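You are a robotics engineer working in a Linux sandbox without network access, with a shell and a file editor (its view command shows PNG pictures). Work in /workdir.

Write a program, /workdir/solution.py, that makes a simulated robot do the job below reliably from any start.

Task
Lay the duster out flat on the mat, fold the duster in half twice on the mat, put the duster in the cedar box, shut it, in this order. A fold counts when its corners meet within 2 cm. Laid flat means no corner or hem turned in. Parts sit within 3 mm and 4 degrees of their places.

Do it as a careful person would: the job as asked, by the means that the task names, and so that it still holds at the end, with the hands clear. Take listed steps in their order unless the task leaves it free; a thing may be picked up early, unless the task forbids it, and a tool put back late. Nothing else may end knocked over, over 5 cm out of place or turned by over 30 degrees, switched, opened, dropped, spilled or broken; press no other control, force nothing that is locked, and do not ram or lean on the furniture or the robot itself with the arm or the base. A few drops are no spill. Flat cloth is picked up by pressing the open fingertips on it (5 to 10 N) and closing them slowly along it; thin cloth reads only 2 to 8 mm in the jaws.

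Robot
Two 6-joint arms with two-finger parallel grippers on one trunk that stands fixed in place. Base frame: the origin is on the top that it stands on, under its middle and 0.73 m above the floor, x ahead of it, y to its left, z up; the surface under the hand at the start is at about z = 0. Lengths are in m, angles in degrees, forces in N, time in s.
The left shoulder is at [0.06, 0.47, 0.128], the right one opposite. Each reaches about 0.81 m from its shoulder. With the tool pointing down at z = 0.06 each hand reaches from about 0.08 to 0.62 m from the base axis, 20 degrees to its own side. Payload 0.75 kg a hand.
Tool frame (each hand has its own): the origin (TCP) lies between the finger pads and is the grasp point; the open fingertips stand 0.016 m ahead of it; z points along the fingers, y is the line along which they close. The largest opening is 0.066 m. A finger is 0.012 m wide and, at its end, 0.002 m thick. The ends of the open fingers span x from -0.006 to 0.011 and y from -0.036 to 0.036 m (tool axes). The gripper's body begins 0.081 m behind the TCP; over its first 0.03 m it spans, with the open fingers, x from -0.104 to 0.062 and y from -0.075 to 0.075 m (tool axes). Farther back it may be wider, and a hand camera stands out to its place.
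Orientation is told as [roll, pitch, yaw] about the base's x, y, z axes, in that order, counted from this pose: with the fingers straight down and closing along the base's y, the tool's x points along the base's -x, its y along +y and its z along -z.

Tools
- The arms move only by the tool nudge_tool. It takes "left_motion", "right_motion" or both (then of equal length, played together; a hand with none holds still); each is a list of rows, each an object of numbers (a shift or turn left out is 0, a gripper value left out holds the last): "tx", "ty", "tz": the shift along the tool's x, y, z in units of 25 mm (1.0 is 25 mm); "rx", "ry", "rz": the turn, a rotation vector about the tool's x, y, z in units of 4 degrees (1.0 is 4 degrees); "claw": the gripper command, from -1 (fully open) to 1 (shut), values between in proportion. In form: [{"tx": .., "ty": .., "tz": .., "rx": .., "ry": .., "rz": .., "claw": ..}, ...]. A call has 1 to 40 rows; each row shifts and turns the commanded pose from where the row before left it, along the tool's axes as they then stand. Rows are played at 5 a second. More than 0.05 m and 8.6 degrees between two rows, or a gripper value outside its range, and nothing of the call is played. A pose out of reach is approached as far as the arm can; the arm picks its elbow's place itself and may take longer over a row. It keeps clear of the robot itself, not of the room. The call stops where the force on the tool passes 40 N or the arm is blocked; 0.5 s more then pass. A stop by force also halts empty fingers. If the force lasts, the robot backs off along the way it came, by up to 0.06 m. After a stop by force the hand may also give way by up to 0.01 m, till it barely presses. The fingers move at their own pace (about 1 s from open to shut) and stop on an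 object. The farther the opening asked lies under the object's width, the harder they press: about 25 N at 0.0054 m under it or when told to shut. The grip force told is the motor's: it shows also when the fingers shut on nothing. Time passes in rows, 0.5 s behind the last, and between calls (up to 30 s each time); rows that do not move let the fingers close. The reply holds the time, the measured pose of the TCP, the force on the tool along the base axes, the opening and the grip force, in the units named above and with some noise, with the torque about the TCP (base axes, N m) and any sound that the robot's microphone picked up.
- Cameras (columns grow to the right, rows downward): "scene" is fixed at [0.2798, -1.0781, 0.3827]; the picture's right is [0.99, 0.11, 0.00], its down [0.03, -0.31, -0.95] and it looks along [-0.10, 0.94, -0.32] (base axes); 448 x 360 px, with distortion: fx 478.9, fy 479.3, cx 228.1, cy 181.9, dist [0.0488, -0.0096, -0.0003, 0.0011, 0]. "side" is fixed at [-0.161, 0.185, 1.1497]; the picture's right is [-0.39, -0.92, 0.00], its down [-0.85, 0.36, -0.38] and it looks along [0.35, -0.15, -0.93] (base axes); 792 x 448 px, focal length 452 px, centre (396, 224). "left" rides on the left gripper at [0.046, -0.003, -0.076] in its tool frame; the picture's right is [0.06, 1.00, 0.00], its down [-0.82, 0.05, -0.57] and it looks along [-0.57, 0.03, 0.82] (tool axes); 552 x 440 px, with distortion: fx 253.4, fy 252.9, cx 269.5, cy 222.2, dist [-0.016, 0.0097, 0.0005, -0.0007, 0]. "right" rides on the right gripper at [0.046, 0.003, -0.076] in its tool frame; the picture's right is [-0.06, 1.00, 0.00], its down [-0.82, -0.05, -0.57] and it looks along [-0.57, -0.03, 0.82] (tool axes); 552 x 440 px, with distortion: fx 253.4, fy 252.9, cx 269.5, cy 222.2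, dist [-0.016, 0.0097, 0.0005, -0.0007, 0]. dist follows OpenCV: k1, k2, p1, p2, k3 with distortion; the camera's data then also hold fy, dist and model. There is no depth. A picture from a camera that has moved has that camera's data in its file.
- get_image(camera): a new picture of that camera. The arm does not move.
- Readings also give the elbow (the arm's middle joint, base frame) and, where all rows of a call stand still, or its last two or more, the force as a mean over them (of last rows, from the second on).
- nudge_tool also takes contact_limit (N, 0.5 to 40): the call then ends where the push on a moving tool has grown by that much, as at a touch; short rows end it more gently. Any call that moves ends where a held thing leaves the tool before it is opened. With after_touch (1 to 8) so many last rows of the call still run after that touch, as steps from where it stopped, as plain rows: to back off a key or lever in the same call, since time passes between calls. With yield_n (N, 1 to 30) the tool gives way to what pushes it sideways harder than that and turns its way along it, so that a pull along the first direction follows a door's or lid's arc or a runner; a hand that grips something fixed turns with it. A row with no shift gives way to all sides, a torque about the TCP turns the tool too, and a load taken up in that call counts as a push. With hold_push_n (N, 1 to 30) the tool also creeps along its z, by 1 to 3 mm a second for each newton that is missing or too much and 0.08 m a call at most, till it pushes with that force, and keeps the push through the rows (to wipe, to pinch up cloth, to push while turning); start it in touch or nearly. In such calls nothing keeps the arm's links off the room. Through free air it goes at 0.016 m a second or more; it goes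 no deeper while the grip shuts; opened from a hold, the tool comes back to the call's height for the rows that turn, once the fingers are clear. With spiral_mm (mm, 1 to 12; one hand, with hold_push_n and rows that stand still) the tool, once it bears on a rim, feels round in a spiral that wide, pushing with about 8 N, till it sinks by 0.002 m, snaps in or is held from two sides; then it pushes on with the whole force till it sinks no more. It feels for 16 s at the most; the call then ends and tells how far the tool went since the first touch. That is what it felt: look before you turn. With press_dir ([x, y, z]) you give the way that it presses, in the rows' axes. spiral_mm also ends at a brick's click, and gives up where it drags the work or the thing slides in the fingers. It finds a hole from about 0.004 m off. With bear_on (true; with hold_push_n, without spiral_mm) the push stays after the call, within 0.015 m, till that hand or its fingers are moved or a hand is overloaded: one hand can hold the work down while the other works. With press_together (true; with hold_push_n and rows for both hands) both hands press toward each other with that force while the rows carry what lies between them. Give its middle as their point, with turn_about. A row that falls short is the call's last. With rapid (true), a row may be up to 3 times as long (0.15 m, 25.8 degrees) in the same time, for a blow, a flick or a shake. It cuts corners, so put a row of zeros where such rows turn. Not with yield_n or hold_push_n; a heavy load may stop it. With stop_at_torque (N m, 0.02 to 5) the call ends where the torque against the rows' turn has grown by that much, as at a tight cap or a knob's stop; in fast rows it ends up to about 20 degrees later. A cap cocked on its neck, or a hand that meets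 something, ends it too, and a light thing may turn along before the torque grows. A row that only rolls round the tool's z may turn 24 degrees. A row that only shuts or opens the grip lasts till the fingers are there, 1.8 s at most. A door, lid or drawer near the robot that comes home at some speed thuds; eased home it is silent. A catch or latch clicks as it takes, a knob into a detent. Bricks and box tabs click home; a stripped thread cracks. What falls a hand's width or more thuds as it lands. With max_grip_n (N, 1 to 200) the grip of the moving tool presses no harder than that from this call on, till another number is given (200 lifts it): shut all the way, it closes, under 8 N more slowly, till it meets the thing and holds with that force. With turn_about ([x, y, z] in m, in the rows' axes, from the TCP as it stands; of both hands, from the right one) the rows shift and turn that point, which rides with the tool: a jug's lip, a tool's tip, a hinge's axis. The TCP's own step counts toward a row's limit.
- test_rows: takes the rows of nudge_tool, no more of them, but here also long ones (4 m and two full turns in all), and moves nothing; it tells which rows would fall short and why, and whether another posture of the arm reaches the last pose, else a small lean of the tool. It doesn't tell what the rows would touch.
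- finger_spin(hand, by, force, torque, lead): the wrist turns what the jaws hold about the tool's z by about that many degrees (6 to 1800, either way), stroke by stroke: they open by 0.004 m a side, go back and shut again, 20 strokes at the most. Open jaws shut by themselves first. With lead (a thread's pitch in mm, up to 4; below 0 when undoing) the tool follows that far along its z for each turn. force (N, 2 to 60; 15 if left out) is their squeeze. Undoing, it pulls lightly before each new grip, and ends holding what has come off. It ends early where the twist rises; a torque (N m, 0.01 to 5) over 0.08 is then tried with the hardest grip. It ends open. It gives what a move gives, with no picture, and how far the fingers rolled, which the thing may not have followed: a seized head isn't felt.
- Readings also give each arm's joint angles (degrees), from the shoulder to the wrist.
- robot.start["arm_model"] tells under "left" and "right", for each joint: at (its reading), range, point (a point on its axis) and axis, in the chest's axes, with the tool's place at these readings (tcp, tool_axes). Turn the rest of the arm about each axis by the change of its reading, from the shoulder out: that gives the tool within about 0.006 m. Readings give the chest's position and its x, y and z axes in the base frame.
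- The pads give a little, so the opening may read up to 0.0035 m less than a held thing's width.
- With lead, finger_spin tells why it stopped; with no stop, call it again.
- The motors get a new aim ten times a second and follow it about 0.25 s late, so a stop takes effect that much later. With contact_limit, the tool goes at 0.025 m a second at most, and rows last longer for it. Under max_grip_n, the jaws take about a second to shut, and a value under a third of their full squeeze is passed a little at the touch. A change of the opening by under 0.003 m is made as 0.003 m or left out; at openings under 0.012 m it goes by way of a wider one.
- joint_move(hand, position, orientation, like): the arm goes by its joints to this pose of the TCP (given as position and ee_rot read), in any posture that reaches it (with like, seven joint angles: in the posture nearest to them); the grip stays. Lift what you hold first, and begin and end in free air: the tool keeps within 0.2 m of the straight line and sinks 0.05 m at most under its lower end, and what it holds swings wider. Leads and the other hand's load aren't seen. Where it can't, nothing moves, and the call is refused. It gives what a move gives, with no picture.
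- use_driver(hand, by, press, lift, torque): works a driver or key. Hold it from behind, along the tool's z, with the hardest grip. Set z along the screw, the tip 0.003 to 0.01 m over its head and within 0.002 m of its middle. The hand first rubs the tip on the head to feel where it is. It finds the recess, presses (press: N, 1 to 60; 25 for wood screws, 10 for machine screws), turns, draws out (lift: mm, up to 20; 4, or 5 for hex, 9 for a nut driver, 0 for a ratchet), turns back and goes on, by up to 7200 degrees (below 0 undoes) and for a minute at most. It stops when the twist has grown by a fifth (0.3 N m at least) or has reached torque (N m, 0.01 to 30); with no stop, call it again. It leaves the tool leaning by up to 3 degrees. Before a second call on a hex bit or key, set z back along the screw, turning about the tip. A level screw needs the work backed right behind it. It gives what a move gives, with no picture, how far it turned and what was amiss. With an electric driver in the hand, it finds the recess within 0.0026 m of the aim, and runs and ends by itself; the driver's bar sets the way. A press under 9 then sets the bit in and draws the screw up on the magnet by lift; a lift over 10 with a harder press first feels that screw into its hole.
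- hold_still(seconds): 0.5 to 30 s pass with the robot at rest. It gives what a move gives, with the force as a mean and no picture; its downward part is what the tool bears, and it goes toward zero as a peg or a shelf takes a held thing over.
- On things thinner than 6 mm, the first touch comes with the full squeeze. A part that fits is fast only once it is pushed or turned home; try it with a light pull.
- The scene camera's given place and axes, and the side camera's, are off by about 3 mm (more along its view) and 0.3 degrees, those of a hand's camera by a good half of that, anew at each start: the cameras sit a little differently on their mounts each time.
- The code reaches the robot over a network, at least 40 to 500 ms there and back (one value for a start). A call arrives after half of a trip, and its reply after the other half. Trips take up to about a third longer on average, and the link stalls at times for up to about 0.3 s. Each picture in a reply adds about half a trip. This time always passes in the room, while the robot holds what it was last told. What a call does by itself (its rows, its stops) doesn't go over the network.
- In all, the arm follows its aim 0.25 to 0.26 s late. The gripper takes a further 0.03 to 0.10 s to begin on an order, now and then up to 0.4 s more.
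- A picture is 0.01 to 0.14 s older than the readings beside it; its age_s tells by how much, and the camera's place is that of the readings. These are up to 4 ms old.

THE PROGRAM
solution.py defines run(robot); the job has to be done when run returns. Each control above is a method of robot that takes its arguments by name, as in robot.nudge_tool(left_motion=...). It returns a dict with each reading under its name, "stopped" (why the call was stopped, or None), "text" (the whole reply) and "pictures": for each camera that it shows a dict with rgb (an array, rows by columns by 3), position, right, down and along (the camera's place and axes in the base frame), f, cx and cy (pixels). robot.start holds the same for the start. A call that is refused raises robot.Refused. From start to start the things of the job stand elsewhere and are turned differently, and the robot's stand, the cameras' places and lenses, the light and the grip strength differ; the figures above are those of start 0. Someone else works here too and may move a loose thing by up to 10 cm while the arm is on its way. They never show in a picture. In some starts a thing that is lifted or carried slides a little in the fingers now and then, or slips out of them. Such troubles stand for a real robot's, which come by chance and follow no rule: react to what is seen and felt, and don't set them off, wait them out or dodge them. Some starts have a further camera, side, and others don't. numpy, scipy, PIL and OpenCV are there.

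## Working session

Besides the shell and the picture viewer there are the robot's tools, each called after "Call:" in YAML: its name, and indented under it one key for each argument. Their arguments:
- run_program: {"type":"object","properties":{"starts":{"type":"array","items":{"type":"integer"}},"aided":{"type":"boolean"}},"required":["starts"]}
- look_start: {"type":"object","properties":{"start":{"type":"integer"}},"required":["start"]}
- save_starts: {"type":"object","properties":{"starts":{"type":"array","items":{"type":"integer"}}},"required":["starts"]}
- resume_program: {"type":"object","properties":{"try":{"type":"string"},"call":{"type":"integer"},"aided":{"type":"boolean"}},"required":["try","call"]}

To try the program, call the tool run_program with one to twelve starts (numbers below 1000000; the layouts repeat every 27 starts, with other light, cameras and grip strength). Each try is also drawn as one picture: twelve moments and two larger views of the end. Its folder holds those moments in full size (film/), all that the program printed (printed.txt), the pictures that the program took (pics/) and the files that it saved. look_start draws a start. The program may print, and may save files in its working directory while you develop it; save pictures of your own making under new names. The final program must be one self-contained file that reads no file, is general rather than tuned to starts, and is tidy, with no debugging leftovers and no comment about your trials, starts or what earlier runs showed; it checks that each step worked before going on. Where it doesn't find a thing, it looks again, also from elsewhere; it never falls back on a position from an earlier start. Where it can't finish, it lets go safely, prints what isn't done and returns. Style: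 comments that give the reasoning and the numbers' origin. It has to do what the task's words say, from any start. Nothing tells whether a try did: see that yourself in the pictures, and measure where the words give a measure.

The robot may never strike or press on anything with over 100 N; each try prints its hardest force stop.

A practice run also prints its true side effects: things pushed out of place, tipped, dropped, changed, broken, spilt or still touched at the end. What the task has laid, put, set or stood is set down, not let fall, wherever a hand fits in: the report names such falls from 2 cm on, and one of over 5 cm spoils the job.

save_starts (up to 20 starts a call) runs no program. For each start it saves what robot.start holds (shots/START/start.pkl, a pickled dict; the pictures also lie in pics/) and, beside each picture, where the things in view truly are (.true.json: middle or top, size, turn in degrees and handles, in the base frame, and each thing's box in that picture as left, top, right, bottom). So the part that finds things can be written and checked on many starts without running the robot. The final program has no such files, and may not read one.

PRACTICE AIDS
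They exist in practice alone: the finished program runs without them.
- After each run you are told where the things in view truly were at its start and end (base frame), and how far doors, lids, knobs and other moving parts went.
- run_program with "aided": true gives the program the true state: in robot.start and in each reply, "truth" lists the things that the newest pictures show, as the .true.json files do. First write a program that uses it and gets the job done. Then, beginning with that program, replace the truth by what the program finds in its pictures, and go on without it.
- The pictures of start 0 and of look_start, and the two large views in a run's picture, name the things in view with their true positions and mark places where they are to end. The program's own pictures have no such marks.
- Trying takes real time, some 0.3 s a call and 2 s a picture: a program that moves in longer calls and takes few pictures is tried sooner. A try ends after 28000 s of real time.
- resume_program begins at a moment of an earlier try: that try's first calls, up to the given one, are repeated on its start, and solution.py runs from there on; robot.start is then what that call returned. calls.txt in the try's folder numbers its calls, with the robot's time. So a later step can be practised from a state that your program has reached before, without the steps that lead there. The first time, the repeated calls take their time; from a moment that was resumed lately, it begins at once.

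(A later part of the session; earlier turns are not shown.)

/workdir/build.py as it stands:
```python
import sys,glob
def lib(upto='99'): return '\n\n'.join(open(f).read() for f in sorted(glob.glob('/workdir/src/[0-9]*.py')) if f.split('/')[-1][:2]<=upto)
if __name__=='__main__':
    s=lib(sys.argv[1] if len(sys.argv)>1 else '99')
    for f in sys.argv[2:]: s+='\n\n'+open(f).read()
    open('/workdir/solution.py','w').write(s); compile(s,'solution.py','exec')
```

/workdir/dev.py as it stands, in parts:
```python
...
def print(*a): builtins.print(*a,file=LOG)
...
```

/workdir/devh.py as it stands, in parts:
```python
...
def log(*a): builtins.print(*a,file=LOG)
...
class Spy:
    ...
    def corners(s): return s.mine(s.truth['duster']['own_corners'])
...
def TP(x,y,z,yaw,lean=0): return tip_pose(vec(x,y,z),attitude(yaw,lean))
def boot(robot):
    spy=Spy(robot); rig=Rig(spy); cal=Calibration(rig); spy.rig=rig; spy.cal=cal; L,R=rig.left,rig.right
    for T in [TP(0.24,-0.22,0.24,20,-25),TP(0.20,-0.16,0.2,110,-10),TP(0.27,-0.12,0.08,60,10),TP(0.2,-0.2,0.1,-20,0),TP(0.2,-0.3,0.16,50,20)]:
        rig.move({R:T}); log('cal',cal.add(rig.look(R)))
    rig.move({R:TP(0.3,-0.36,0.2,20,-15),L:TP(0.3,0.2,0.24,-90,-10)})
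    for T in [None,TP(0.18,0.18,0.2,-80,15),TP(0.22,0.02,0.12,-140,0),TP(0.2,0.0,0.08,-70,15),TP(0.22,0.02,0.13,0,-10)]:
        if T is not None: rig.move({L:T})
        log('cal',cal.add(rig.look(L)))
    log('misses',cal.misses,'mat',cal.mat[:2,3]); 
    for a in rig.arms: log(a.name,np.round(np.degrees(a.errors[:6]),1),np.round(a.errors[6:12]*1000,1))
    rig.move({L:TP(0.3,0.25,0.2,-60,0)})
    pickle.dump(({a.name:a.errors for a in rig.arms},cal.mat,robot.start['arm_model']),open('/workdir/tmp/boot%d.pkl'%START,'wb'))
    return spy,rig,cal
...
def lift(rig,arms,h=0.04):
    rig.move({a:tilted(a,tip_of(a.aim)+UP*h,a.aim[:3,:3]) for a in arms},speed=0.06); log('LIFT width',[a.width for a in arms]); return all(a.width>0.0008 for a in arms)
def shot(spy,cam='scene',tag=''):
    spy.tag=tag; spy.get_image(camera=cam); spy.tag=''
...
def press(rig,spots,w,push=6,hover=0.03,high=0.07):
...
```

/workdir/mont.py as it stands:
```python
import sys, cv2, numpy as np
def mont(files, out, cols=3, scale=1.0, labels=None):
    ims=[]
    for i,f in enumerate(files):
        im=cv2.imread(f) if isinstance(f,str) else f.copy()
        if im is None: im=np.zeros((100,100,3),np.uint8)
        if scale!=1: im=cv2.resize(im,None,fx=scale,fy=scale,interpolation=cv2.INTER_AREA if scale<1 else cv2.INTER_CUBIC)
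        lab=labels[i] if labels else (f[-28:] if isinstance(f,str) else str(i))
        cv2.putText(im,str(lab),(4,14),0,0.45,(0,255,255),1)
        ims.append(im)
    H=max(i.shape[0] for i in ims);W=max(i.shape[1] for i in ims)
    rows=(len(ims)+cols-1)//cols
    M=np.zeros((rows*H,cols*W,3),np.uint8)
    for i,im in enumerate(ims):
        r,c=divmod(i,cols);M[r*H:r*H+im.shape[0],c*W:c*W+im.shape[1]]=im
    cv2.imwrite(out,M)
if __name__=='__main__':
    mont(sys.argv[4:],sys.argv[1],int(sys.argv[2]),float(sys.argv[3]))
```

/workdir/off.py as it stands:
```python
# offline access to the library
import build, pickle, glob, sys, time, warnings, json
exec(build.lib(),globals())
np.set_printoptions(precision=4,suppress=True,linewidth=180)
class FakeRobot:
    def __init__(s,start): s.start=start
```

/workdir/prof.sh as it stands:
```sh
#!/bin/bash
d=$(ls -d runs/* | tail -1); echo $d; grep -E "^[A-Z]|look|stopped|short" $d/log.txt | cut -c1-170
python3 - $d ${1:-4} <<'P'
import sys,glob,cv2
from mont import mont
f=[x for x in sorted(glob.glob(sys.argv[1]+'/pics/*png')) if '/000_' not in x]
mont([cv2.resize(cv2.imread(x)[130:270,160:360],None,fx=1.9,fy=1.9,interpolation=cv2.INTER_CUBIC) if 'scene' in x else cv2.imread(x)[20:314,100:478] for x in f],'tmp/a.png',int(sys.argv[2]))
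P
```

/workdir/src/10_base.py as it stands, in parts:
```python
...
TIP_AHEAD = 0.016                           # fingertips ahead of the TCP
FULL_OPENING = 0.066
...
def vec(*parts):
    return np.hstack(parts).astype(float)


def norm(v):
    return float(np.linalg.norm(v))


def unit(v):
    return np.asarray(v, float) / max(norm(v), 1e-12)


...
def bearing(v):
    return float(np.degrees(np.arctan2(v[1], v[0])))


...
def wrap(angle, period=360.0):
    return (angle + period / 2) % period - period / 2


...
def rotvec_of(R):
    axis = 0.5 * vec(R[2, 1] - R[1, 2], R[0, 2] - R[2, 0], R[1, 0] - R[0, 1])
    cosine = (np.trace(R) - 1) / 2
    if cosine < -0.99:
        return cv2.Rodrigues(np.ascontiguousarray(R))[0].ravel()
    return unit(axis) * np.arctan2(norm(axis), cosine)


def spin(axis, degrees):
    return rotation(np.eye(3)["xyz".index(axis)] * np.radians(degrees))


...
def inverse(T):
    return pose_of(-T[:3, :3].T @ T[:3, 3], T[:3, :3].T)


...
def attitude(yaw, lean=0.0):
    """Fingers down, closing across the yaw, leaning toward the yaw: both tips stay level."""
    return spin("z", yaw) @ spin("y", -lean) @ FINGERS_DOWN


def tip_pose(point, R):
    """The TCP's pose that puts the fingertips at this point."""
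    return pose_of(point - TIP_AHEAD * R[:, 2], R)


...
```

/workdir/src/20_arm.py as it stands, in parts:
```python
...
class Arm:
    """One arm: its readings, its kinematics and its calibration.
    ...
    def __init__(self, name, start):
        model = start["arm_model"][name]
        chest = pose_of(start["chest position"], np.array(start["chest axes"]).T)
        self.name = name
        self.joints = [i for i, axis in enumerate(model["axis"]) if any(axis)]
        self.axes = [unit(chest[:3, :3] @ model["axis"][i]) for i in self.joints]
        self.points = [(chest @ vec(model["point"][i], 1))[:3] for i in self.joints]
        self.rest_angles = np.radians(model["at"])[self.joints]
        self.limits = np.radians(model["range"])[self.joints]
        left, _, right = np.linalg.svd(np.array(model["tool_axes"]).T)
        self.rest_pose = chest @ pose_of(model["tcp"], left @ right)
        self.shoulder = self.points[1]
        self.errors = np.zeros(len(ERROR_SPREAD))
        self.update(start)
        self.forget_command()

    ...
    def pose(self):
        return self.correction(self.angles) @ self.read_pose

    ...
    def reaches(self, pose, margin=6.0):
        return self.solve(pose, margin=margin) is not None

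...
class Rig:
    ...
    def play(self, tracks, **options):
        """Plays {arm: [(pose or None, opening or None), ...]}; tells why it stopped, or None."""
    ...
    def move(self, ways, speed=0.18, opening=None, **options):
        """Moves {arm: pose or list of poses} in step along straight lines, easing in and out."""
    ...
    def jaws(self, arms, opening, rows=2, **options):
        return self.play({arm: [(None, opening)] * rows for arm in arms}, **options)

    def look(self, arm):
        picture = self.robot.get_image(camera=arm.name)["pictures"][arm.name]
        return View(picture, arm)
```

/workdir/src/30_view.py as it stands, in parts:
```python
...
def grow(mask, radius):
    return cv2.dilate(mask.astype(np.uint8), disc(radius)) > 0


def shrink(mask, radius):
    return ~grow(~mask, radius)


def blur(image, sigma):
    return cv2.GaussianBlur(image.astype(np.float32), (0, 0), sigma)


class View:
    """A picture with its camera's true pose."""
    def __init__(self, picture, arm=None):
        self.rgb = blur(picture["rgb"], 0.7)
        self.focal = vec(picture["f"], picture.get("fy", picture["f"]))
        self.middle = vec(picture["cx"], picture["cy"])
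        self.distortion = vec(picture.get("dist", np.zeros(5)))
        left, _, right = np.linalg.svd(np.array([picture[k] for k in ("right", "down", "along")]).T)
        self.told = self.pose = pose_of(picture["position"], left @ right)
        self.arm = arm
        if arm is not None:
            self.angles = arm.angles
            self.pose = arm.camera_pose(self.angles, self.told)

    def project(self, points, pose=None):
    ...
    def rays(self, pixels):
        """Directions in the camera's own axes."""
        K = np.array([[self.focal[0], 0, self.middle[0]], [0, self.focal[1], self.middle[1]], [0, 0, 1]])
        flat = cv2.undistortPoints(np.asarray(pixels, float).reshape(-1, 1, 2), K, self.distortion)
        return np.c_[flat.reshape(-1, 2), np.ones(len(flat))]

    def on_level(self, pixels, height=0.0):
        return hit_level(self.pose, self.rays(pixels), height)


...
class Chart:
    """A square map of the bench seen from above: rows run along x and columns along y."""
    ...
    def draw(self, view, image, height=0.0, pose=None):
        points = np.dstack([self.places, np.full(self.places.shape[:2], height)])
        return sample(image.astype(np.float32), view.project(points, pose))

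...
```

```bash
cd /workdir && sed -i 's/f=\[x for x in sorted(glob.glob(sys.argv\[1\]+.\/pics\/\*png.)) if .\/000_. not in x\]/&/' prof.sh && ./prof.sh 4
```

```text
runs/028_start0
 #1 look 1 scene  ([[0.362, -0.275, 0.009], [0.09, -0.271, 0.001], [0.094, 0.0, 0.007], [0.362, -0.006, 0.001]], 0.99, 0.01)
PRESS [([1.5, 0.8, 2.8], 4.8, -0.1), ([2.0, -0.2, 2.2], 4.2, -0.4)]
PRESS [([1.5, 0.8, 2.7], 5.7, -0.1), ([2.1, -0.1, 2.1], 4.6, -0.5)]
CLOSE [([228.0, -22.3, 2.6], 9.15, 0.0026, 0.1), ([225.4, -249.2, 1.0], 7.17, 0.0023, -0.2)]
 #9 look 2 scene  ([[0.367, 0.005, 0.041], [0.363, -0.019, 0.041], [0.092, -0.009, 0.038], [0.097, 0.002, 0.038]], 0.08, 0.177)
 #11 look 3 scene  ([[0.359, -0.012, 0.007], [0.356, -0.021, 0.001], [0.083, -0.038, 0.001], [0.09, -0.023, 0.001]], 0.24, 0.112)
 #14 look 4 scene  ([[0.361, -0.051, 0.01], [0.359, -0.056, 0.001], [0.084, -0.067, 0.001], [0.09, -0.057, 0.001]], 0.51, 0.026)
 #17 look 5 scene  ([[0.361, -0.051, 0.01], [0.359, -0.056, 0.001], [0.084, -0.066, 0.001], [0.091, -0.057, 0.001]], 0.51, 0.018)
GAPS 0-1 [2.0, 5.0, 9.0] 3-2 [7.0, 9.0, 0.0] 0-3 [270.0, 7.0, 9.0] 1-2 [275.0, 11.0, 0.0] top 0.018
PRESS [([1.4, -1.4, 9.5], 2.7, -0.0), ([-0.3, 1.4, 7.5], 0.3, 0.3)]
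PRESS [([1.3, -1.6, 9.5], 4.3, -0.1), ([0.1, 2.1, 6.8], 3.3, 0.1)]
PRESS [([1.3, -1.6, 9.4], 4.8, -0.1), ([0.5, 2.7, 6.8], 5.8, -0.0)]
 #24 t247.3 l 12 [0.2254, -0.0704, 0.023] [2.3, -40.1, -91.3] F [-0.62, 3.27, 8.06] w 0.0073 0.5  stopped in row 8 (left hand): the held thing left the tool; the commande
 #24 t247.3 r 12 [0.2234, -0.1762, 0.0179] [1.4, -37.8, 87.7] F [-1.28, -1.24, 8.47] w 0.0094 2.1  stopped in row 8 (left hand): the held thing left the tool; the command
CLOSE [([220.0, -77.9, 9.7], 7.43, 0.0042, 0.1), ([224.6, -162.7, 6.7], 11.91, 0.0039, -0.2)]
 #26 look 6 scene  ([[0.339, -0.049, 0.009], [0.339, -0.054, 0.001], [0.102, -0.066, 0.001], [0.106, -0.061, 0.001]], 0.45, 0.025)
 #28 look 7 scene  ([[0.169, -0.069, 0.021], [0.15, -0.077, 0.018], [0.148, -0.072, 0.017], [0.142, -0.069, 0.023]], 0.09, 0.168)
 #30 look 8 scene  ([[0.196, -0.057, 0.001], [0.176, -0.077, 0.001], [0.173, -0.07, 0.001], [0.159, -0.061, 0.001]], 0.16, 0.113)
 #33 look 9 scene  ([[0.2, -0.058, 0.001], [0.19, -0.071, 0.002], [0.19, -0.058, 0.001], [0.186, -0.056, 0.002]], 0.25, 0.032)
 #36 look 10 right  ([[0.203, -0.058, 0.001], [0.193, -0.071, 0.002], [0.193, -0.058, 0.001], [0.189, -0.056, 0.002]], 0.27, 0.025)
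GAPS 0-1 [10.0, 13.0, -1.0] 3-2 [-4.0, 2.0, 1.0] 0-3 [14.0, -2.0, -1.0] 1-2 [0.0, -13.0, 1.0] top 0.025
```

View /workdir/tmp/a.png

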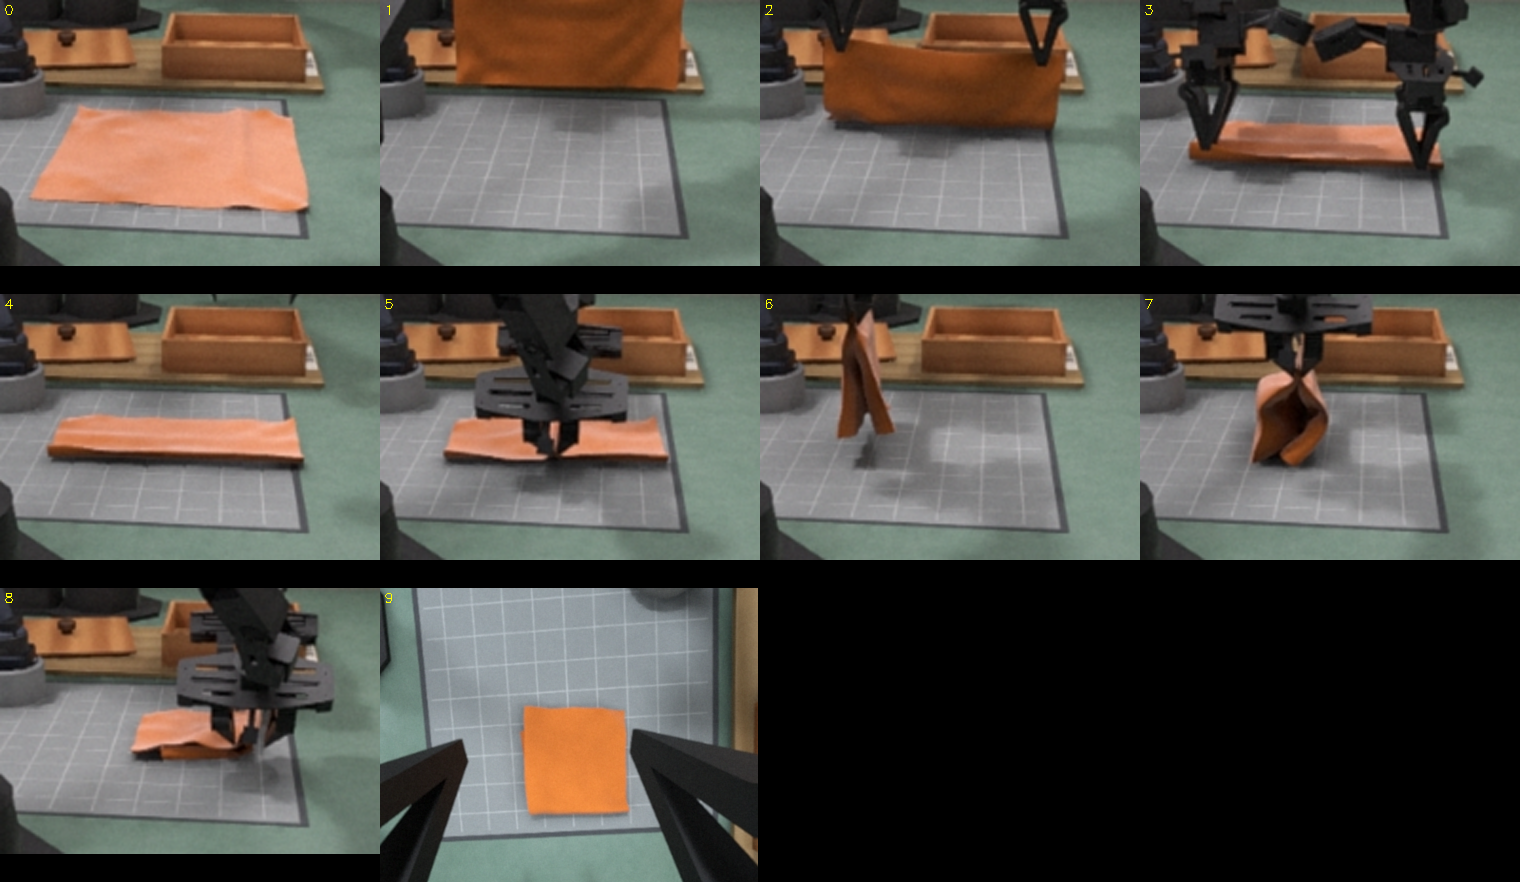

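```bash
cd /workdir && ls runs | tr '\n' ' '; ls runs/007_start1 runs/007_start1/pics; ls shots/0 shots/0/pics; cat mont.py; python3 - <<'P'
import json,glob,numpy as np
for s in range(27):
    f=sorted(glob.glob('shots/%d/**/*.true.json'%s,recursive=True))
    for g in f:
        t=json.load(open(g)); t=t if isinstance(t,list) else t.get('things',t)
        d=[x for x in t if x['name']=='duster']
        if d: print(s,d[0]['lies_open'],d[0]['top_z'],np.round(np.array(d[0]['own_corners'])*1000).astype(int).tolist()); break
P
```

```text
003_start0 004_start0 005_start0 005_start1 005_start10 005_start11 005_start2 005_start3 005_start4 005_start5 005_start6 005_start7 005_start8 005_start9 006_start1 006_start2 006_start3 006_start4 007_start0 007_start1 007_start2 007_start3 007_start4 007_start5 008_start0 009_start0 010_start0 011_start0 012_start0 013_start0 014_start0 015_start0 016_start0 017_start0 018_start0 019_start0 020_start0 021_start0 022_start0 023_start0 024_start0 025_start0 026_start0 027_start0 028_start0 runs/007_start1:
calls.txt
film
film.png
log.txt
look001.pkl
look002.pkl
look003.pkl
look004.pkl
look005.pkl
look006.pkl
look007.pkl
look008.pkl
look009.pkl
look010.pkl
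look011.pkl
look012.pkl
look013.pkl
pics
printed.txt
solution.py

runs/007_start1/pics:
000_left.json
000_left.png
000_right.json
000_right.png
000_scene.json
000_scene.png
000_side.json
000_side.png
002_right.json
002_right.png
005_right.json
005_right.png
007_right.json
007_right.png
010_right.json
010_right.png
012_right.json
012_right.png
015_left.json
015_left.png
017_left.json
017_left.png
020_left.json
020_left.png
022_left.json
022_left.png
025_left.json
025_left.png
027_right.json
027_right.png
036_right.json
036_right.png
043_right.json
043_right.png
shots/0:
pics
start.pkl

shots/0/pics:
000_left.json
000_left.png
000_left.true.json
000_right.json
000_right.png
000_right.true.json
000_scene.json
000_scene.png
000_scene.true.json
000_side.json
000_side.png
000_side.true.json
import sys, cv2, numpy as np
def mont(files, out, cols=3, scale=1.0, labels=None):
    ims=[]
    for i,f in enumerate(files):
        im=cv2.imread(f) if isinstance(f,str) else f.copy()
        if im is None: im=np.zeros((100,100,3),np.uint8)
        if scale!=1: im=cv2.resize(im,None,fx=scale,fy=scale,interpolation=cv2.INTER_AREA if scale<1 else cv2.INTER_CUBIC)
        lab=labels[i] if labels else (f[-28:] if isinstance(f,str) else str(i))
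        cv2.putText(im,str(lab),(4,14),0,0.45,(0,255,255),1)
        ims.append(im)
    H=max(i.shape[0] for i in ims);W=max(i.shape[1] for i in ims)
    rows=(len(ims)+cols-1)//cols
    M=np.zeros((rows*H,cols*W,3),np.uint8)
    for i,im in enumerate(ims):
        r,c=divmod(i,cols);M[r*H:r*H+im.shape[0],c*W:c*W+im.shape[1]]=im
    cv2.imwrite(out,M)
if __name__=='__main__':
    mont(sys.argv[4:],sys.argv[1],int(sys.argv[2]),float(sys.argv[3]))
0 0.36 0.054 [[339, -611, 25], [289, -561, 18], [284, -347, 3], [419, -525, 23]]
1 0.3 0.052 [[369, -597, 20], [293, -578, 11], [278, -372, 7], [392, -494, 21]]
2 0.36 0.051 [[402, -538, 1], [339, -585, 1], [266, -367, 1], [412, -475, 10]]
3 0.37 0.044 [[297, -559, 19], [223, -532, 11], [224, -326, 1], [337, -433, 5]]
4 0.36 0.053 [[343, -598, 16], [271, -555, 14], [281, -350, 1], [397, -494, 14]]
5 0.3 0.057 [[330, -558, 6], [255, -539, 25], [195, -348, 3], [332, -500, 7]]
6 0.36 0.052 [[387, -596, 19], [314, -568, 1], [321, -334, 2], [436, -508, 23]]
7 0.33 0.053 [[375, -588, 10], [303, -555, 1], [333, -337, 2], [419, -521, 1]]
8 0.29 0.052 [[328, -560, 17], [246, -534, 19], [228, -346, 1], [350, -488, 7]]
9 0.34 0.053 [[372, -580, 1], [302, -533, 19], [314, -334, 1], [422, -498, 19]]
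10 0.35 0.049 [[397, -526, 1], [317, -566, 6], [237, -391, 1], [382, -445, 26]]
11 0.39 0.048 [[391, -529, 2], [306, -563, 9], [260, -354, 1], [405, -440, 8]]
12 0.35 0.048 [[383, -591, 8], [306, -552, 11], [347, -374, 1], [450, -487, 4]]
13 0.3 0.05 [[377, -602, 19], [304, -578, 21], [279, -366, 7], [383, -542, 7]]
14 0.33 0.047 [[351, -555, 10], [274, -510, 13], [313, -298, 1], [373, -490, 18]]
15 0.35 0.048 [[363, -498, 6], [277, -523, 14], [204, -346, 1], [366, -430, 24]]
16 0.33 0.05 [[375, -571, 20], [308, -536, 23], [301, -324, 2], [433, -457, 3]]
17 0.33 0.058 [[316, -546, 25], [256, -515, 1], [301, -297, 6], [353, -496, 1]]
18 0.31 0.045 [[365, -578, 2], [283, -563, 20], [234, -374, 1], [375, -504, 9]]
19 0.32 0.052 [[390, -594, 19], [312, -576, 17], [273, -390, 1], [407, -506, 23]]
20 0.32 0.05 [[405, -562, 4], [318, -561, 19], [277, -356, 5], [425, -522, 8]]
21 0.38 0.051 [[384, -542, 1], [298, -567, 12], [238, -379, 1], [396, -423, 1]]
22 0.32 0.063 [[336, -562, 1], [257, -524, 14], [269, -316, 2], [378, -503, 34]]
23 0.35 0.051 [[354, -586, 21], [281, -553, 1], [337, -335, 1], [428, -484, 1]]
24 0.32 0.05 [[380, -598, 5], [292, -585, 23], [265, -394, 1], [387, -537, 8]]
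25 0.34 0.051 [[384, -487, 1], [305, -522, 6], [206, -349, 1], [382, -432, 8]]
26 0.36 0.05 [[335, -584, 3], [255, -550, 1], [303, -322, 2], [370, -518, 3]]
```

```bash
cd /workdir && cat > topv.py <<'E'
from off import *
from mont import mont
def loadview(f):
    d=pickle.load(open(f,'rb'))
    run=f.rsplit('/',1)[0]; s=int(run.split('start')[-1])
    st=dict(d['read'])
    if 'arm_model' not in st: st['arm_model']=MODEL(s)
    for k in('chest position','chest axes'):
        if k not in st: st[k]=START(s)[k]
    arm=None
    if d['cam'] in('left','right'):
        arm=Arm(d['cam'],st); arm.errors=d['errors'][d['cam']]
    v=View(d['pic'],arm); v.raw=d['pic']['rgb']; v.d=d
    return v
_c={}
def START(s):
    if s not in _c: _c[s]=pickle.load(open('shots/%d/start.pkl'%(s if s<40 else s%27),'rb'))
    return _c[s]
def MODEL(s): return START(s)['arm_model']
def mine(d,P):
    m=d['mat']; return (np.asarray(P,float)-[0.158,-0.131,0])@(spin('z',wrap(bearing(m[:3,0]),90))).T+m[:3,3]
def top(v,mid,size=0.45,cell=0.0012,h=0.005):
    ch=Chart(mid,size,cell); im=np.nan_to_num(ch.draw(v,v.raw,h)).astype(np.uint8)[...,::-1].copy()
    d=v.d['truth'].get('duster')
    if d:
        for i,c in enumerate(mine(v.d,d['own_corners'])):
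            p=v.on_level(v.project(c[None]),h)[0]; q=((p[:2]-ch.origin)/cell).astype(int)
            cv2.circle(im,(int(q[1]),int(q[0])),4,(255,0,0),1); cv2.putText(im,str(i),(int(q[1])+5,int(q[0])),0,0.4,(255,0,0),1)
    return im
if __name__=='__main__':
    ims=[];labs=[]
    for f in sys.argv[2:]:
        v=loadview(f); c=mine(v.d,v.d['truth']['duster']['own_corners']).mean(0)
        ims.append(top(v,c,0.42,0.0016)); labs.append(f.split('/')[1]+f[-7:-4]+' %.2f'%v.d['truth']['duster']['lies_open'])
    mont(ims,'tmp/a.png',int(sys.argv[1]),1,labs)
E
grep look runs/007_start1/log.txt | cut -c1-60 | tail -4; python3 topv.py 6 runs/007_start?/look011.pkl runs/007_start?/look012.pkl runs/007_start?/look013.pkl
```

```text
 #20 look 10 left  ([[0.369, -0.597, 0.02], [0.293, -0.578, 
 #22 look 11 right  ([[0.369, -0.597, 0.02], [0.293, -0.578,
 #29 look 12 right  ([[0.371, -0.596, 0.018], [0.293, -0.579
 #34 look 13 right  ([[0.179, -0.217, 0.023], [0.159, -0.186
```

View /workdir/tmp/a.png

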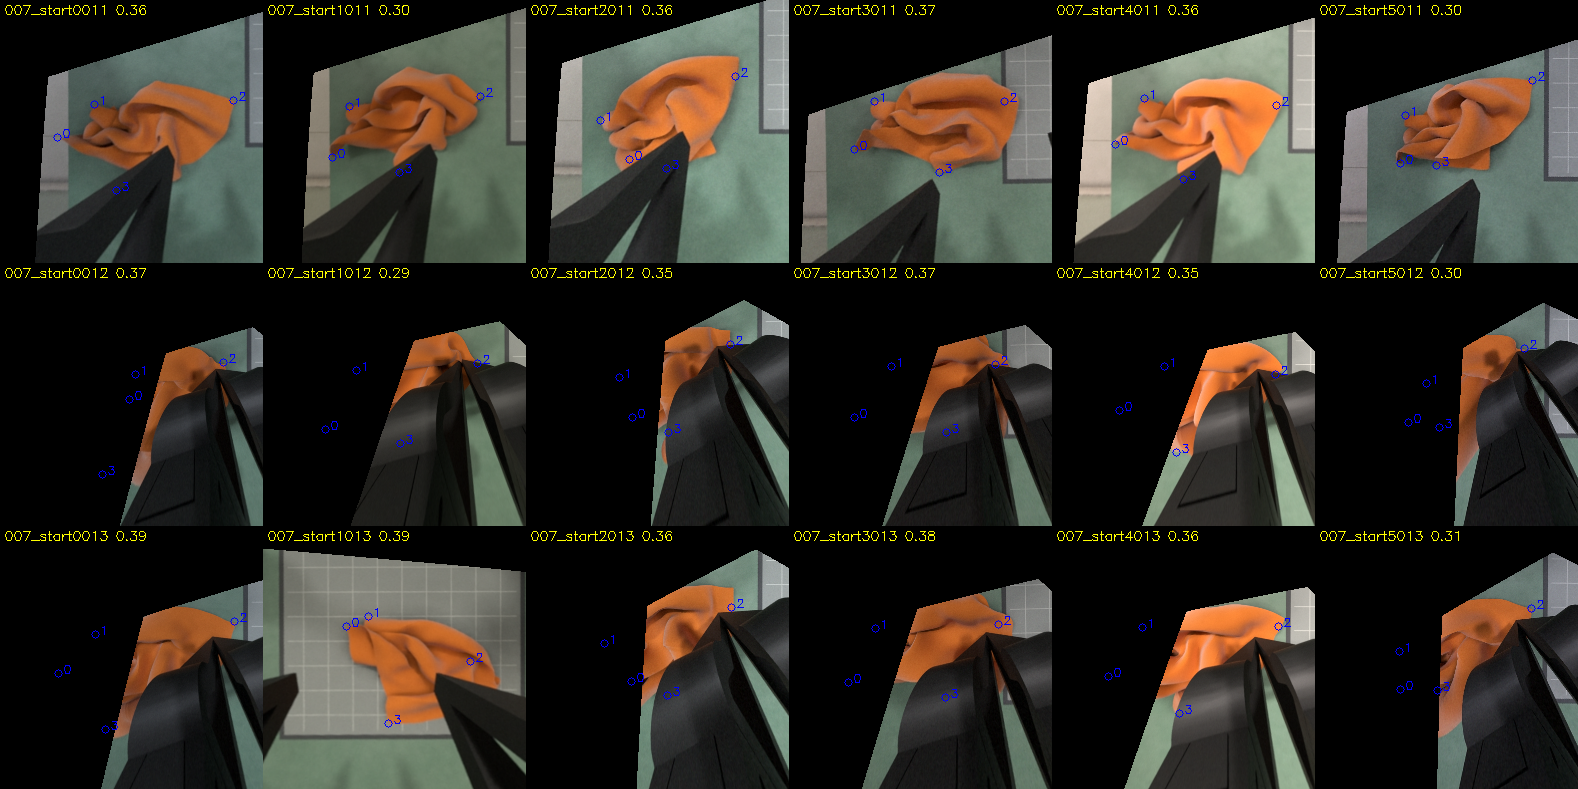

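```bash
cd /workdir && cat > t1.py <<'E'
from topv import *
rows=[];ims=[]
for s in range(40):
    st=START(s); a=Arm('right',st); p=st['pictures']['right']; v=View(p,a)
    T=inverse(a.read_pose)@v.told
    rows.append(vec(T[:3,3]*1000,T[:3,2],v.focal[0],v.middle,p['rgb'].shape[:2]))
    if s%4==0: ims.append(p['rgb'][...,::-1].copy())
rows=np.array(rows); print(rows.min(0)); print(rows.max(0))
mont(ims,'tmp/a.png',5,0.57)
E
python3 t1.py
```

```text
[ 45.6278   2.1454 -76.6421  -0.5752  -0.0368   0.8173 253.4    269.5    222.2    440.     552.    ]
[ 47.2348   3.4512 -75.8208  -0.5724  -0.0327   0.8193 253.4    269.5    222.2    440.     552.    ]
```

View /workdir/tmp/a.png

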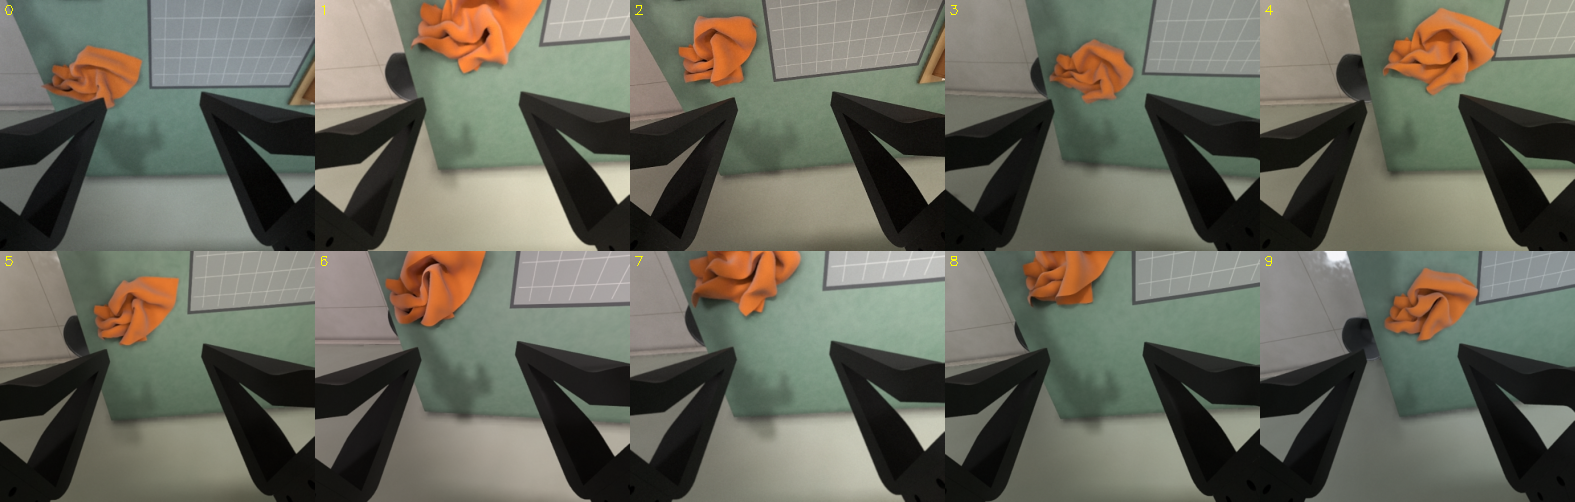

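```bash
cd /workdir && cat > t1.py <<'E'
from topv import *
ims=[]
for name in('left','right'):
    dark=0
    for s in range(40):
        p=START(s)['pictures'][name]; rgb=blur(p['rgb'],1); dark=dark+(rgb.max(2)<0.33*np.percentile(rgb.max(2),80))
    st=START(0); a=Arm(name,st); v=View(st['pictures'][name],a); T=inverse(a.read_pose)@v.told
    m=dark>25
    px=np.argwhere(m)[:,::-1]; r=v.rays(px)@T[:3,:3].T
    for sg in(1,-1):
        k=r[:,1]*sg>0.05; q=T[:3,3]+r[k]*((sg*0.033-T[1,3])/r[k,1])[:,None]
        h=cv2.convexHull((q[:,[0,2]]*1000).astype(np.float32)); print(name,sg,np.round(cv2.approxPolyDP(h,0.7,True)[:,0]).tolist())
# colours
for s in range(0,40,3):
    p=START(s)['pictures']['right']; rgb=blur(p['rgb'],1)+3
    a=np.log(rgb[...,0]/rgb[...,1]); b=np.log(rgb[...,1]/rgb[...,2]); m=shrink((a>0.4)&(rgb[...,0]>60),1)
    n,lab,stt,_=cv2.connectedComponentsWithStats(m.astype(np.uint8)); 
    if n<2: continue
    m=lab==1+np.argmax(stt[1:,4]); g=(a<-0.1)&(rgb[...,1]>60)
    print(s,'cloth',np.percentile(a[m],[1,50,99]).round(2),np.percentile(b[m],[1,50,99]).round(2),'green',np.median(a[g]).round(2),np.median(b[g]).round(2))
E
python3 t1.py
```

```text
left 1 [[10.0, -65.0], [29.0, -51.0], [10.0, 8.0], [9.0, 12.0], [6.0, 14.0], [2.0, 14.0], [-1.0, 12.0], [-6.0, -8.0], [-14.0, -55.0], [-13.0, -57.0], [-8.0, -61.0]]
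left -1 [[4.0, -65.0], [29.0, -50.0], [8.0, 14.0], [1.0, 15.0], [-1.0, 9.0], [-12.0, -56.0], [-10.0, -59.0], [-6.0, -63.0]]
right 1 [[7.0, -67.0], [30.0, -52.0], [10.0, 7.0], [7.0, 12.0], [4.0, 13.0], [-1.0, 12.0], [-13.0, -58.0], [-6.0, -64.0]]
right -1 [[7.0, -66.0], [28.0, -50.0], [10.0, 8.0], [7.0, 13.0], [2.0, 13.0], [-0.0, 12.0], [-13.0, -56.0], [-12.0, -60.0], [-10.0, -62.0]]
0 cloth [0.45 0.56 0.66] [0.3  0.64 0.81] green -0.21 0.08
3 cloth [0.46 0.63 0.83] [0.29 0.72 1.06] green -0.17 0.14
6 cloth [0.45 0.6  0.7 ] [0.34 0.72 0.87] green -0.15 0.15
9 cloth [0.47 0.6  0.75] [0.33 0.68 1.  ] green -0.16 0.15
12 cloth [0.44 0.59 0.68] [0.35 0.68 0.88] green -0.18 0.15
15 cloth [0.43 0.58 0.71] [0.31 0.69 0.92] green -0.19 0.12
18 cloth [0.45 0.62 0.77] [0.29 0.75 0.99] green -0.16 0.13
21 cloth [0.43 0.6  0.77] [0.28 0.76 0.99] green -0.18 0.13
24 cloth [0.47 0.65 0.95] [0.25 0.7  0.95] green -0.13 0.12
27 cloth [0.48 0.62 0.77] [0.41 0.77 1.03] green -0.14 0.21
30 cloth [0.44 0.61 0.77] [0.31 0.71 0.96] green -0.17 0.15
33 cloth [0.41 0.49 0.66] [0.28 0.58 0.81] green -0.2 0.09
36 cloth [0.43 0.56 0.69] [0.29 0.64 0.87] green -0.21 0.1
39 cloth [0.42 0.58 0.69] [0.32 0.67 0.91] green -0.2 0.13
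```

```bash
cd /workdir && cat > src/50_cloth.py <<'E'
# ---------------------------------------------------------------- seeing the duster

SIDE = 0.27     # the duster's edge


def behind_fingers(points, camera, tool):
    """Which of these points the open fingers hide from their own hand's camera."""
    eye = (inverse(tool) @ camera)[:3, 3]
    rays = (points - camera[:3, 3]) @ tool[:3, :3]
    share = (np.sign(rays[..., 1]) * FULL_OPENING / 2 - eye[1]) / (rays[..., 1] + 1e-9)
    x, back = eye[0] + share * rays[..., 0], TIP_AHEAD - eye[2] - share * rays[..., 2]
    # A finger's inner face is a triangle that widens toward the palm; 4 mm are added all round.
    return (back > -0.004) & (x < 0.013 + 0.32 * back) & ((x > -0.005 - 0.2 * back) | (back > 0.06))


def sight_quality(points, view, camera, tool):
    """How steeply a hand's camera looks down on these points; 0 where it does not see them."""
    pixels = view.project(points, camera)
    inside = np.all((pixels > 3) & (pixels < np.array(view.rgb.shape[1::-1]) - 4), axis=-1)
    steep = (camera[2, 3] - points[..., 2]) / np.linalg.norm(points - camera[:3, 3], axis=-1)
    return np.where(inside & (steep > 0.6) & ~behind_fingers(points, camera, tool), steep, 0)


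def orangeness(view):
    """Log of red over green: about 0.6 on the duster, 0 on the mat and less on the bench."""
    return np.log((view.rgb[..., 0] + 3) / (view.rgb[..., 1] + 3))


class Outline:
    """The duster as seen from above, put together from several pictures."""

    CELL = 0.002

    def __init__(self, middle, barred=None):
        self.chart = Chart(middle, 1.0, self.CELL)
        self.points = np.dstack([self.chart.places, np.full(self.chart.places.shape[:2], 0.003)])
        self.quality = np.zeros(self.points.shape[:2])
        self.orange = np.zeros(self.points.shape[:2], np.float32)
        self.barred = barred(self.chart.places) if barred else self.quality > 0
        self.mask = None

    def add(self, view):
        quality = sight_quality(self.points, view, view.pose, view.tool)
        better = quality > self.quality
        self.quality[better] = quality[better]
        self.orange[better] = self.chart.draw(view, orangeness(view), 0.003)[better]
        cloth = grow(shrink((self.orange > 0.28) & ~self.barred, 1), 1)
        # Parts that a finger cuts apart in the picture still belong together.
        labels, count = ndimage.label(cloth | (grow(cloth, 20) & (self.quality == 0)))
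        sizes = np.bincount(labels[cloth], minlength=count + 1)
        big_enough = sizes.max() * self.CELL ** 2 > 0.03 * SIDE ** 2
        self.mask = ndimage.binary_fill_holes(cloth & (labels == sizes.argmax())) if big_enough else None

    def unseen(self):
        """Points that may be cloth and have not been in a picture."""
        blank = (self.quality == 0) & ~self.barred & ~self.mask
        return self.points[blank & grow(blank & grow(self.mask, 2), 20)]

    def close(self):
        """Traces the rim in steps of 2 mm, anticlockwise."""
        contours = cv2.findContours(self.mask.astype(np.uint8), cv2.RETR_EXTERNAL, cv2.CHAIN_APPROX_NONE)[0]
        rim = self.chart.places[tuple(max(contours, key=len)[:, 0, ::-1].T)]
        rim = ndimage.gaussian_filter1d(rim, 0.8, axis=0, mode="wrap")
        if cv2.contourArea(rim.astype(np.float32), oriented=True) < 0:
            rim = rim[::-1]
        rim = np.vstack([rim, rim[:1]])
        way = np.r_[0, np.cumsum(np.linalg.norm(np.diff(rim, axis=0), axis=1))]
        steps = np.arange(0, way[-1], self.CELL)
        self.rim = np.stack([np.interp(steps, way, rim[:, axis]) for axis in (0, 1)], 1)
        self.middle = self.chart.places[self.mask].mean(0)
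        self.openness = self.mask.sum() * self.CELL ** 2 / SIDE ** 2
        self.depth = ndimage.distance_transform_edt(self.mask) * self.CELL
        return self
E
python3 - <<'P'
s=open('/workdir/src/30_view.py').read()
s=s.replace("""            self.angles = arm.angles
""","""            self.angles, self.tool = arm.angles, arm.pose
""")
open('/workdir/src/30_view.py','w').write(s)
P
cat >> devh.py <<'E'
def best_view(arm,view,wanted):
    wanted=wanted[::max(1,len(wanted)//300)]; mid=wanted.mean(0); mount=inverse(view.tool)@view.pose; opts=[]
    for yaw in (0,45,90):
        for lean in (-28,-10):
            for dx in (-0.12,-0.06,0,0.06,0.12):
                for dy in (-0.12,-0.06,0,0.06,0.12):
                    T=tip_pose(vec(mid[0]+dx,mid[1]+dy,0.30),attitude(yaw,lean))
                    if T[0,3]<0.17: continue
                    q=sight_quality(wanted,view,T@mount,T)
                    opts.append(((q>0).mean()+0.3*q.mean()-0.1*norm(T[:3,3]-arm.pose[:3,3])-0.03*norm(rotvec_of(T[:3,:3].T@arm.pose[:3,:3])),T))
    for sc,T in sorted(opts,key=lambda o:-o[0]):
        if arm.reaches(T): return T
def outline(spy,rig,guess,tag=''):
    L,R=rig.arms; o=Outline(guess,lambda p:p[...,1]>0.085); t0=time.process_time()
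    wanted=o.points[np.linalg.norm(o.chart.places-guess[:2],axis=2)<0.19]
    for i in range(5):
        rig.move({R:best_view(R,spy.lastview,wanted)},speed=0.24,opening=0.066); spy.tag='%s.%d'%(tag,i); v=rig.look(R); o.add(v); wanted=o.unseen()
        if len(wanted)==0: break
    o.close(); log('OUTLINE',tag,i+1,'views open %.2f'%o.openness,'cpu %.1f'%(time.process_time()-t0)); spy.tag=''
    pickle.dump(dict(rim=o.rim,truth=spy.corners() if 'duster' in spy.truth else None,tag=tag,n=spy.n,k=i+1,open=o.openness,topen=spy.truth.get('duster',{}).get('lies_open')),open('out%03d.pkl'%spy.n,'wb'))
    return o
E
cat > exp.py <<'E'
def run(robot):
    spy,rig,cal=boot(robot); L,R=rig.left,rig.right
    spy.lastview=cal.sights[0][0]
    o=outline(spy,rig,vec(0.3,-0.45),'a'); k=2; mode=START%3
    for rnd in range(3):
        c=spy.corners(); tip=c[k][:2]
        near=o.chart.places[o.mask&(np.linalg.norm(o.chart.places-tip,axis=2)<0.07)]; inn=unit(near.mean(0)-tip); out=bearing(-inn)
        for inset in (0.042,0.06):
            yaw=out if mode<2 else out-90
            if mode==1 or (rnd and mode==0): pass
            yaw=wrap(yaw-45,180)+45; flip=wrap(yaw-(out if mode<2 else out-90))
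            press(rig,{R:(tip+inn*inset,attitude(yaw,0))},0.056); close(rig,{R:vec(0,0)},0.056)
            if R.width>0.001: break
            lift(rig,[R])
        log('HELD',R.width,inset)
        turn=wrap(90-out+(180 if mode==1 else 0)); y2=yaw+turn; y2=wrap(y2-45)+45
        if abs(y2-45)>165: y2=45+np.sign(y2-45)*165
        p=R.tip
        ways=[TP(p[0],p[1]-0.03*np.sign(p[1]+0.42),0.2,yaw)]+[TP(0.28,-0.44,0.39,yaw+(y2-yaw)*j/2) for j in (0,1,2)]
        rig.move({R:ways},speed=0.2); rig.play({R:[(None,None)]*3}); shot(spy)
        rig.move({R:[TP(0.27,-0.33,0.30,y2),TP(0.24,-0.05,0.05,y2),TP(0.24,0.01,0.012,y2)]},speed=0.22)
        rig.jaws([R],0.05,4); rig.move({R:TP(0.24,0.01,0.1,y2)})
        rig.move({R:TP(0.24,-0.1,0.2,(y2+45)/2)})
        o=outline(spy,rig,vec(0.25,-0.15),'b%d'%rnd)
        c=spy.corners(); k=int(np.argmin(c[:,1]))
E
python3 build.py 50 devh.py exp.py; cat > outv.py <<'E'
from topv import *
def outim(f,size=0.46,cell=0.0018):
    o=pickle.load(open(f,'rb')); run=f.rsplit('/',1)[0]; mid=(o['rim'].min(0)+o['rim'].max(0))/2
    ch=Chart(mid,size,cell); P=np.dstack([ch.places,np.full(ch.places.shape[:2],0.003)]); Q=np.zeros(P.shape[:2]); im=np.zeros(P.shape,np.uint8)
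    for n in range(o['n']-o['k']+1,o['n']+1):
        v=loadview('%s/look%03d.pkl'%(run,n)); q=sight_quality(P,v,v.pose,v.tool); b=q>Q; Q[b]=q[b]; im[b]=np.nan_to_num(ch.draw(v,v.raw,0.003))[b][:,::-1]
    px=lambda p: tuple(int(x) for x in np.round((np.asarray(p)[:2]-ch.origin)/cell)[::-1])
    if o['truth'] is not None:
        for i,c in enumerate(o['truth']): cv2.circle(im,px(c),3,(255,0,0),1); cv2.putText(im,str(i),(px(c)[0]+4,px(c)[1]),0,0.4,(255,0,0),1)
    for p in o.get('marks',[]): cv2.drawMarker(im,px(p),(0,0,0),cv2.MARKER_CROSS,8,1)
    return im,'%s %s %.2f'%(run.split('start')[-1],o['tag'],o['open']),o,px
if __name__=='__main__':
    r=[outim(f) for f in sys.argv[2:]]; mont([x[0] for x in r],'tmp/a.png',int(sys.argv[1]),1,[x[1] for x in r])
E
```

```text
(no output)
```

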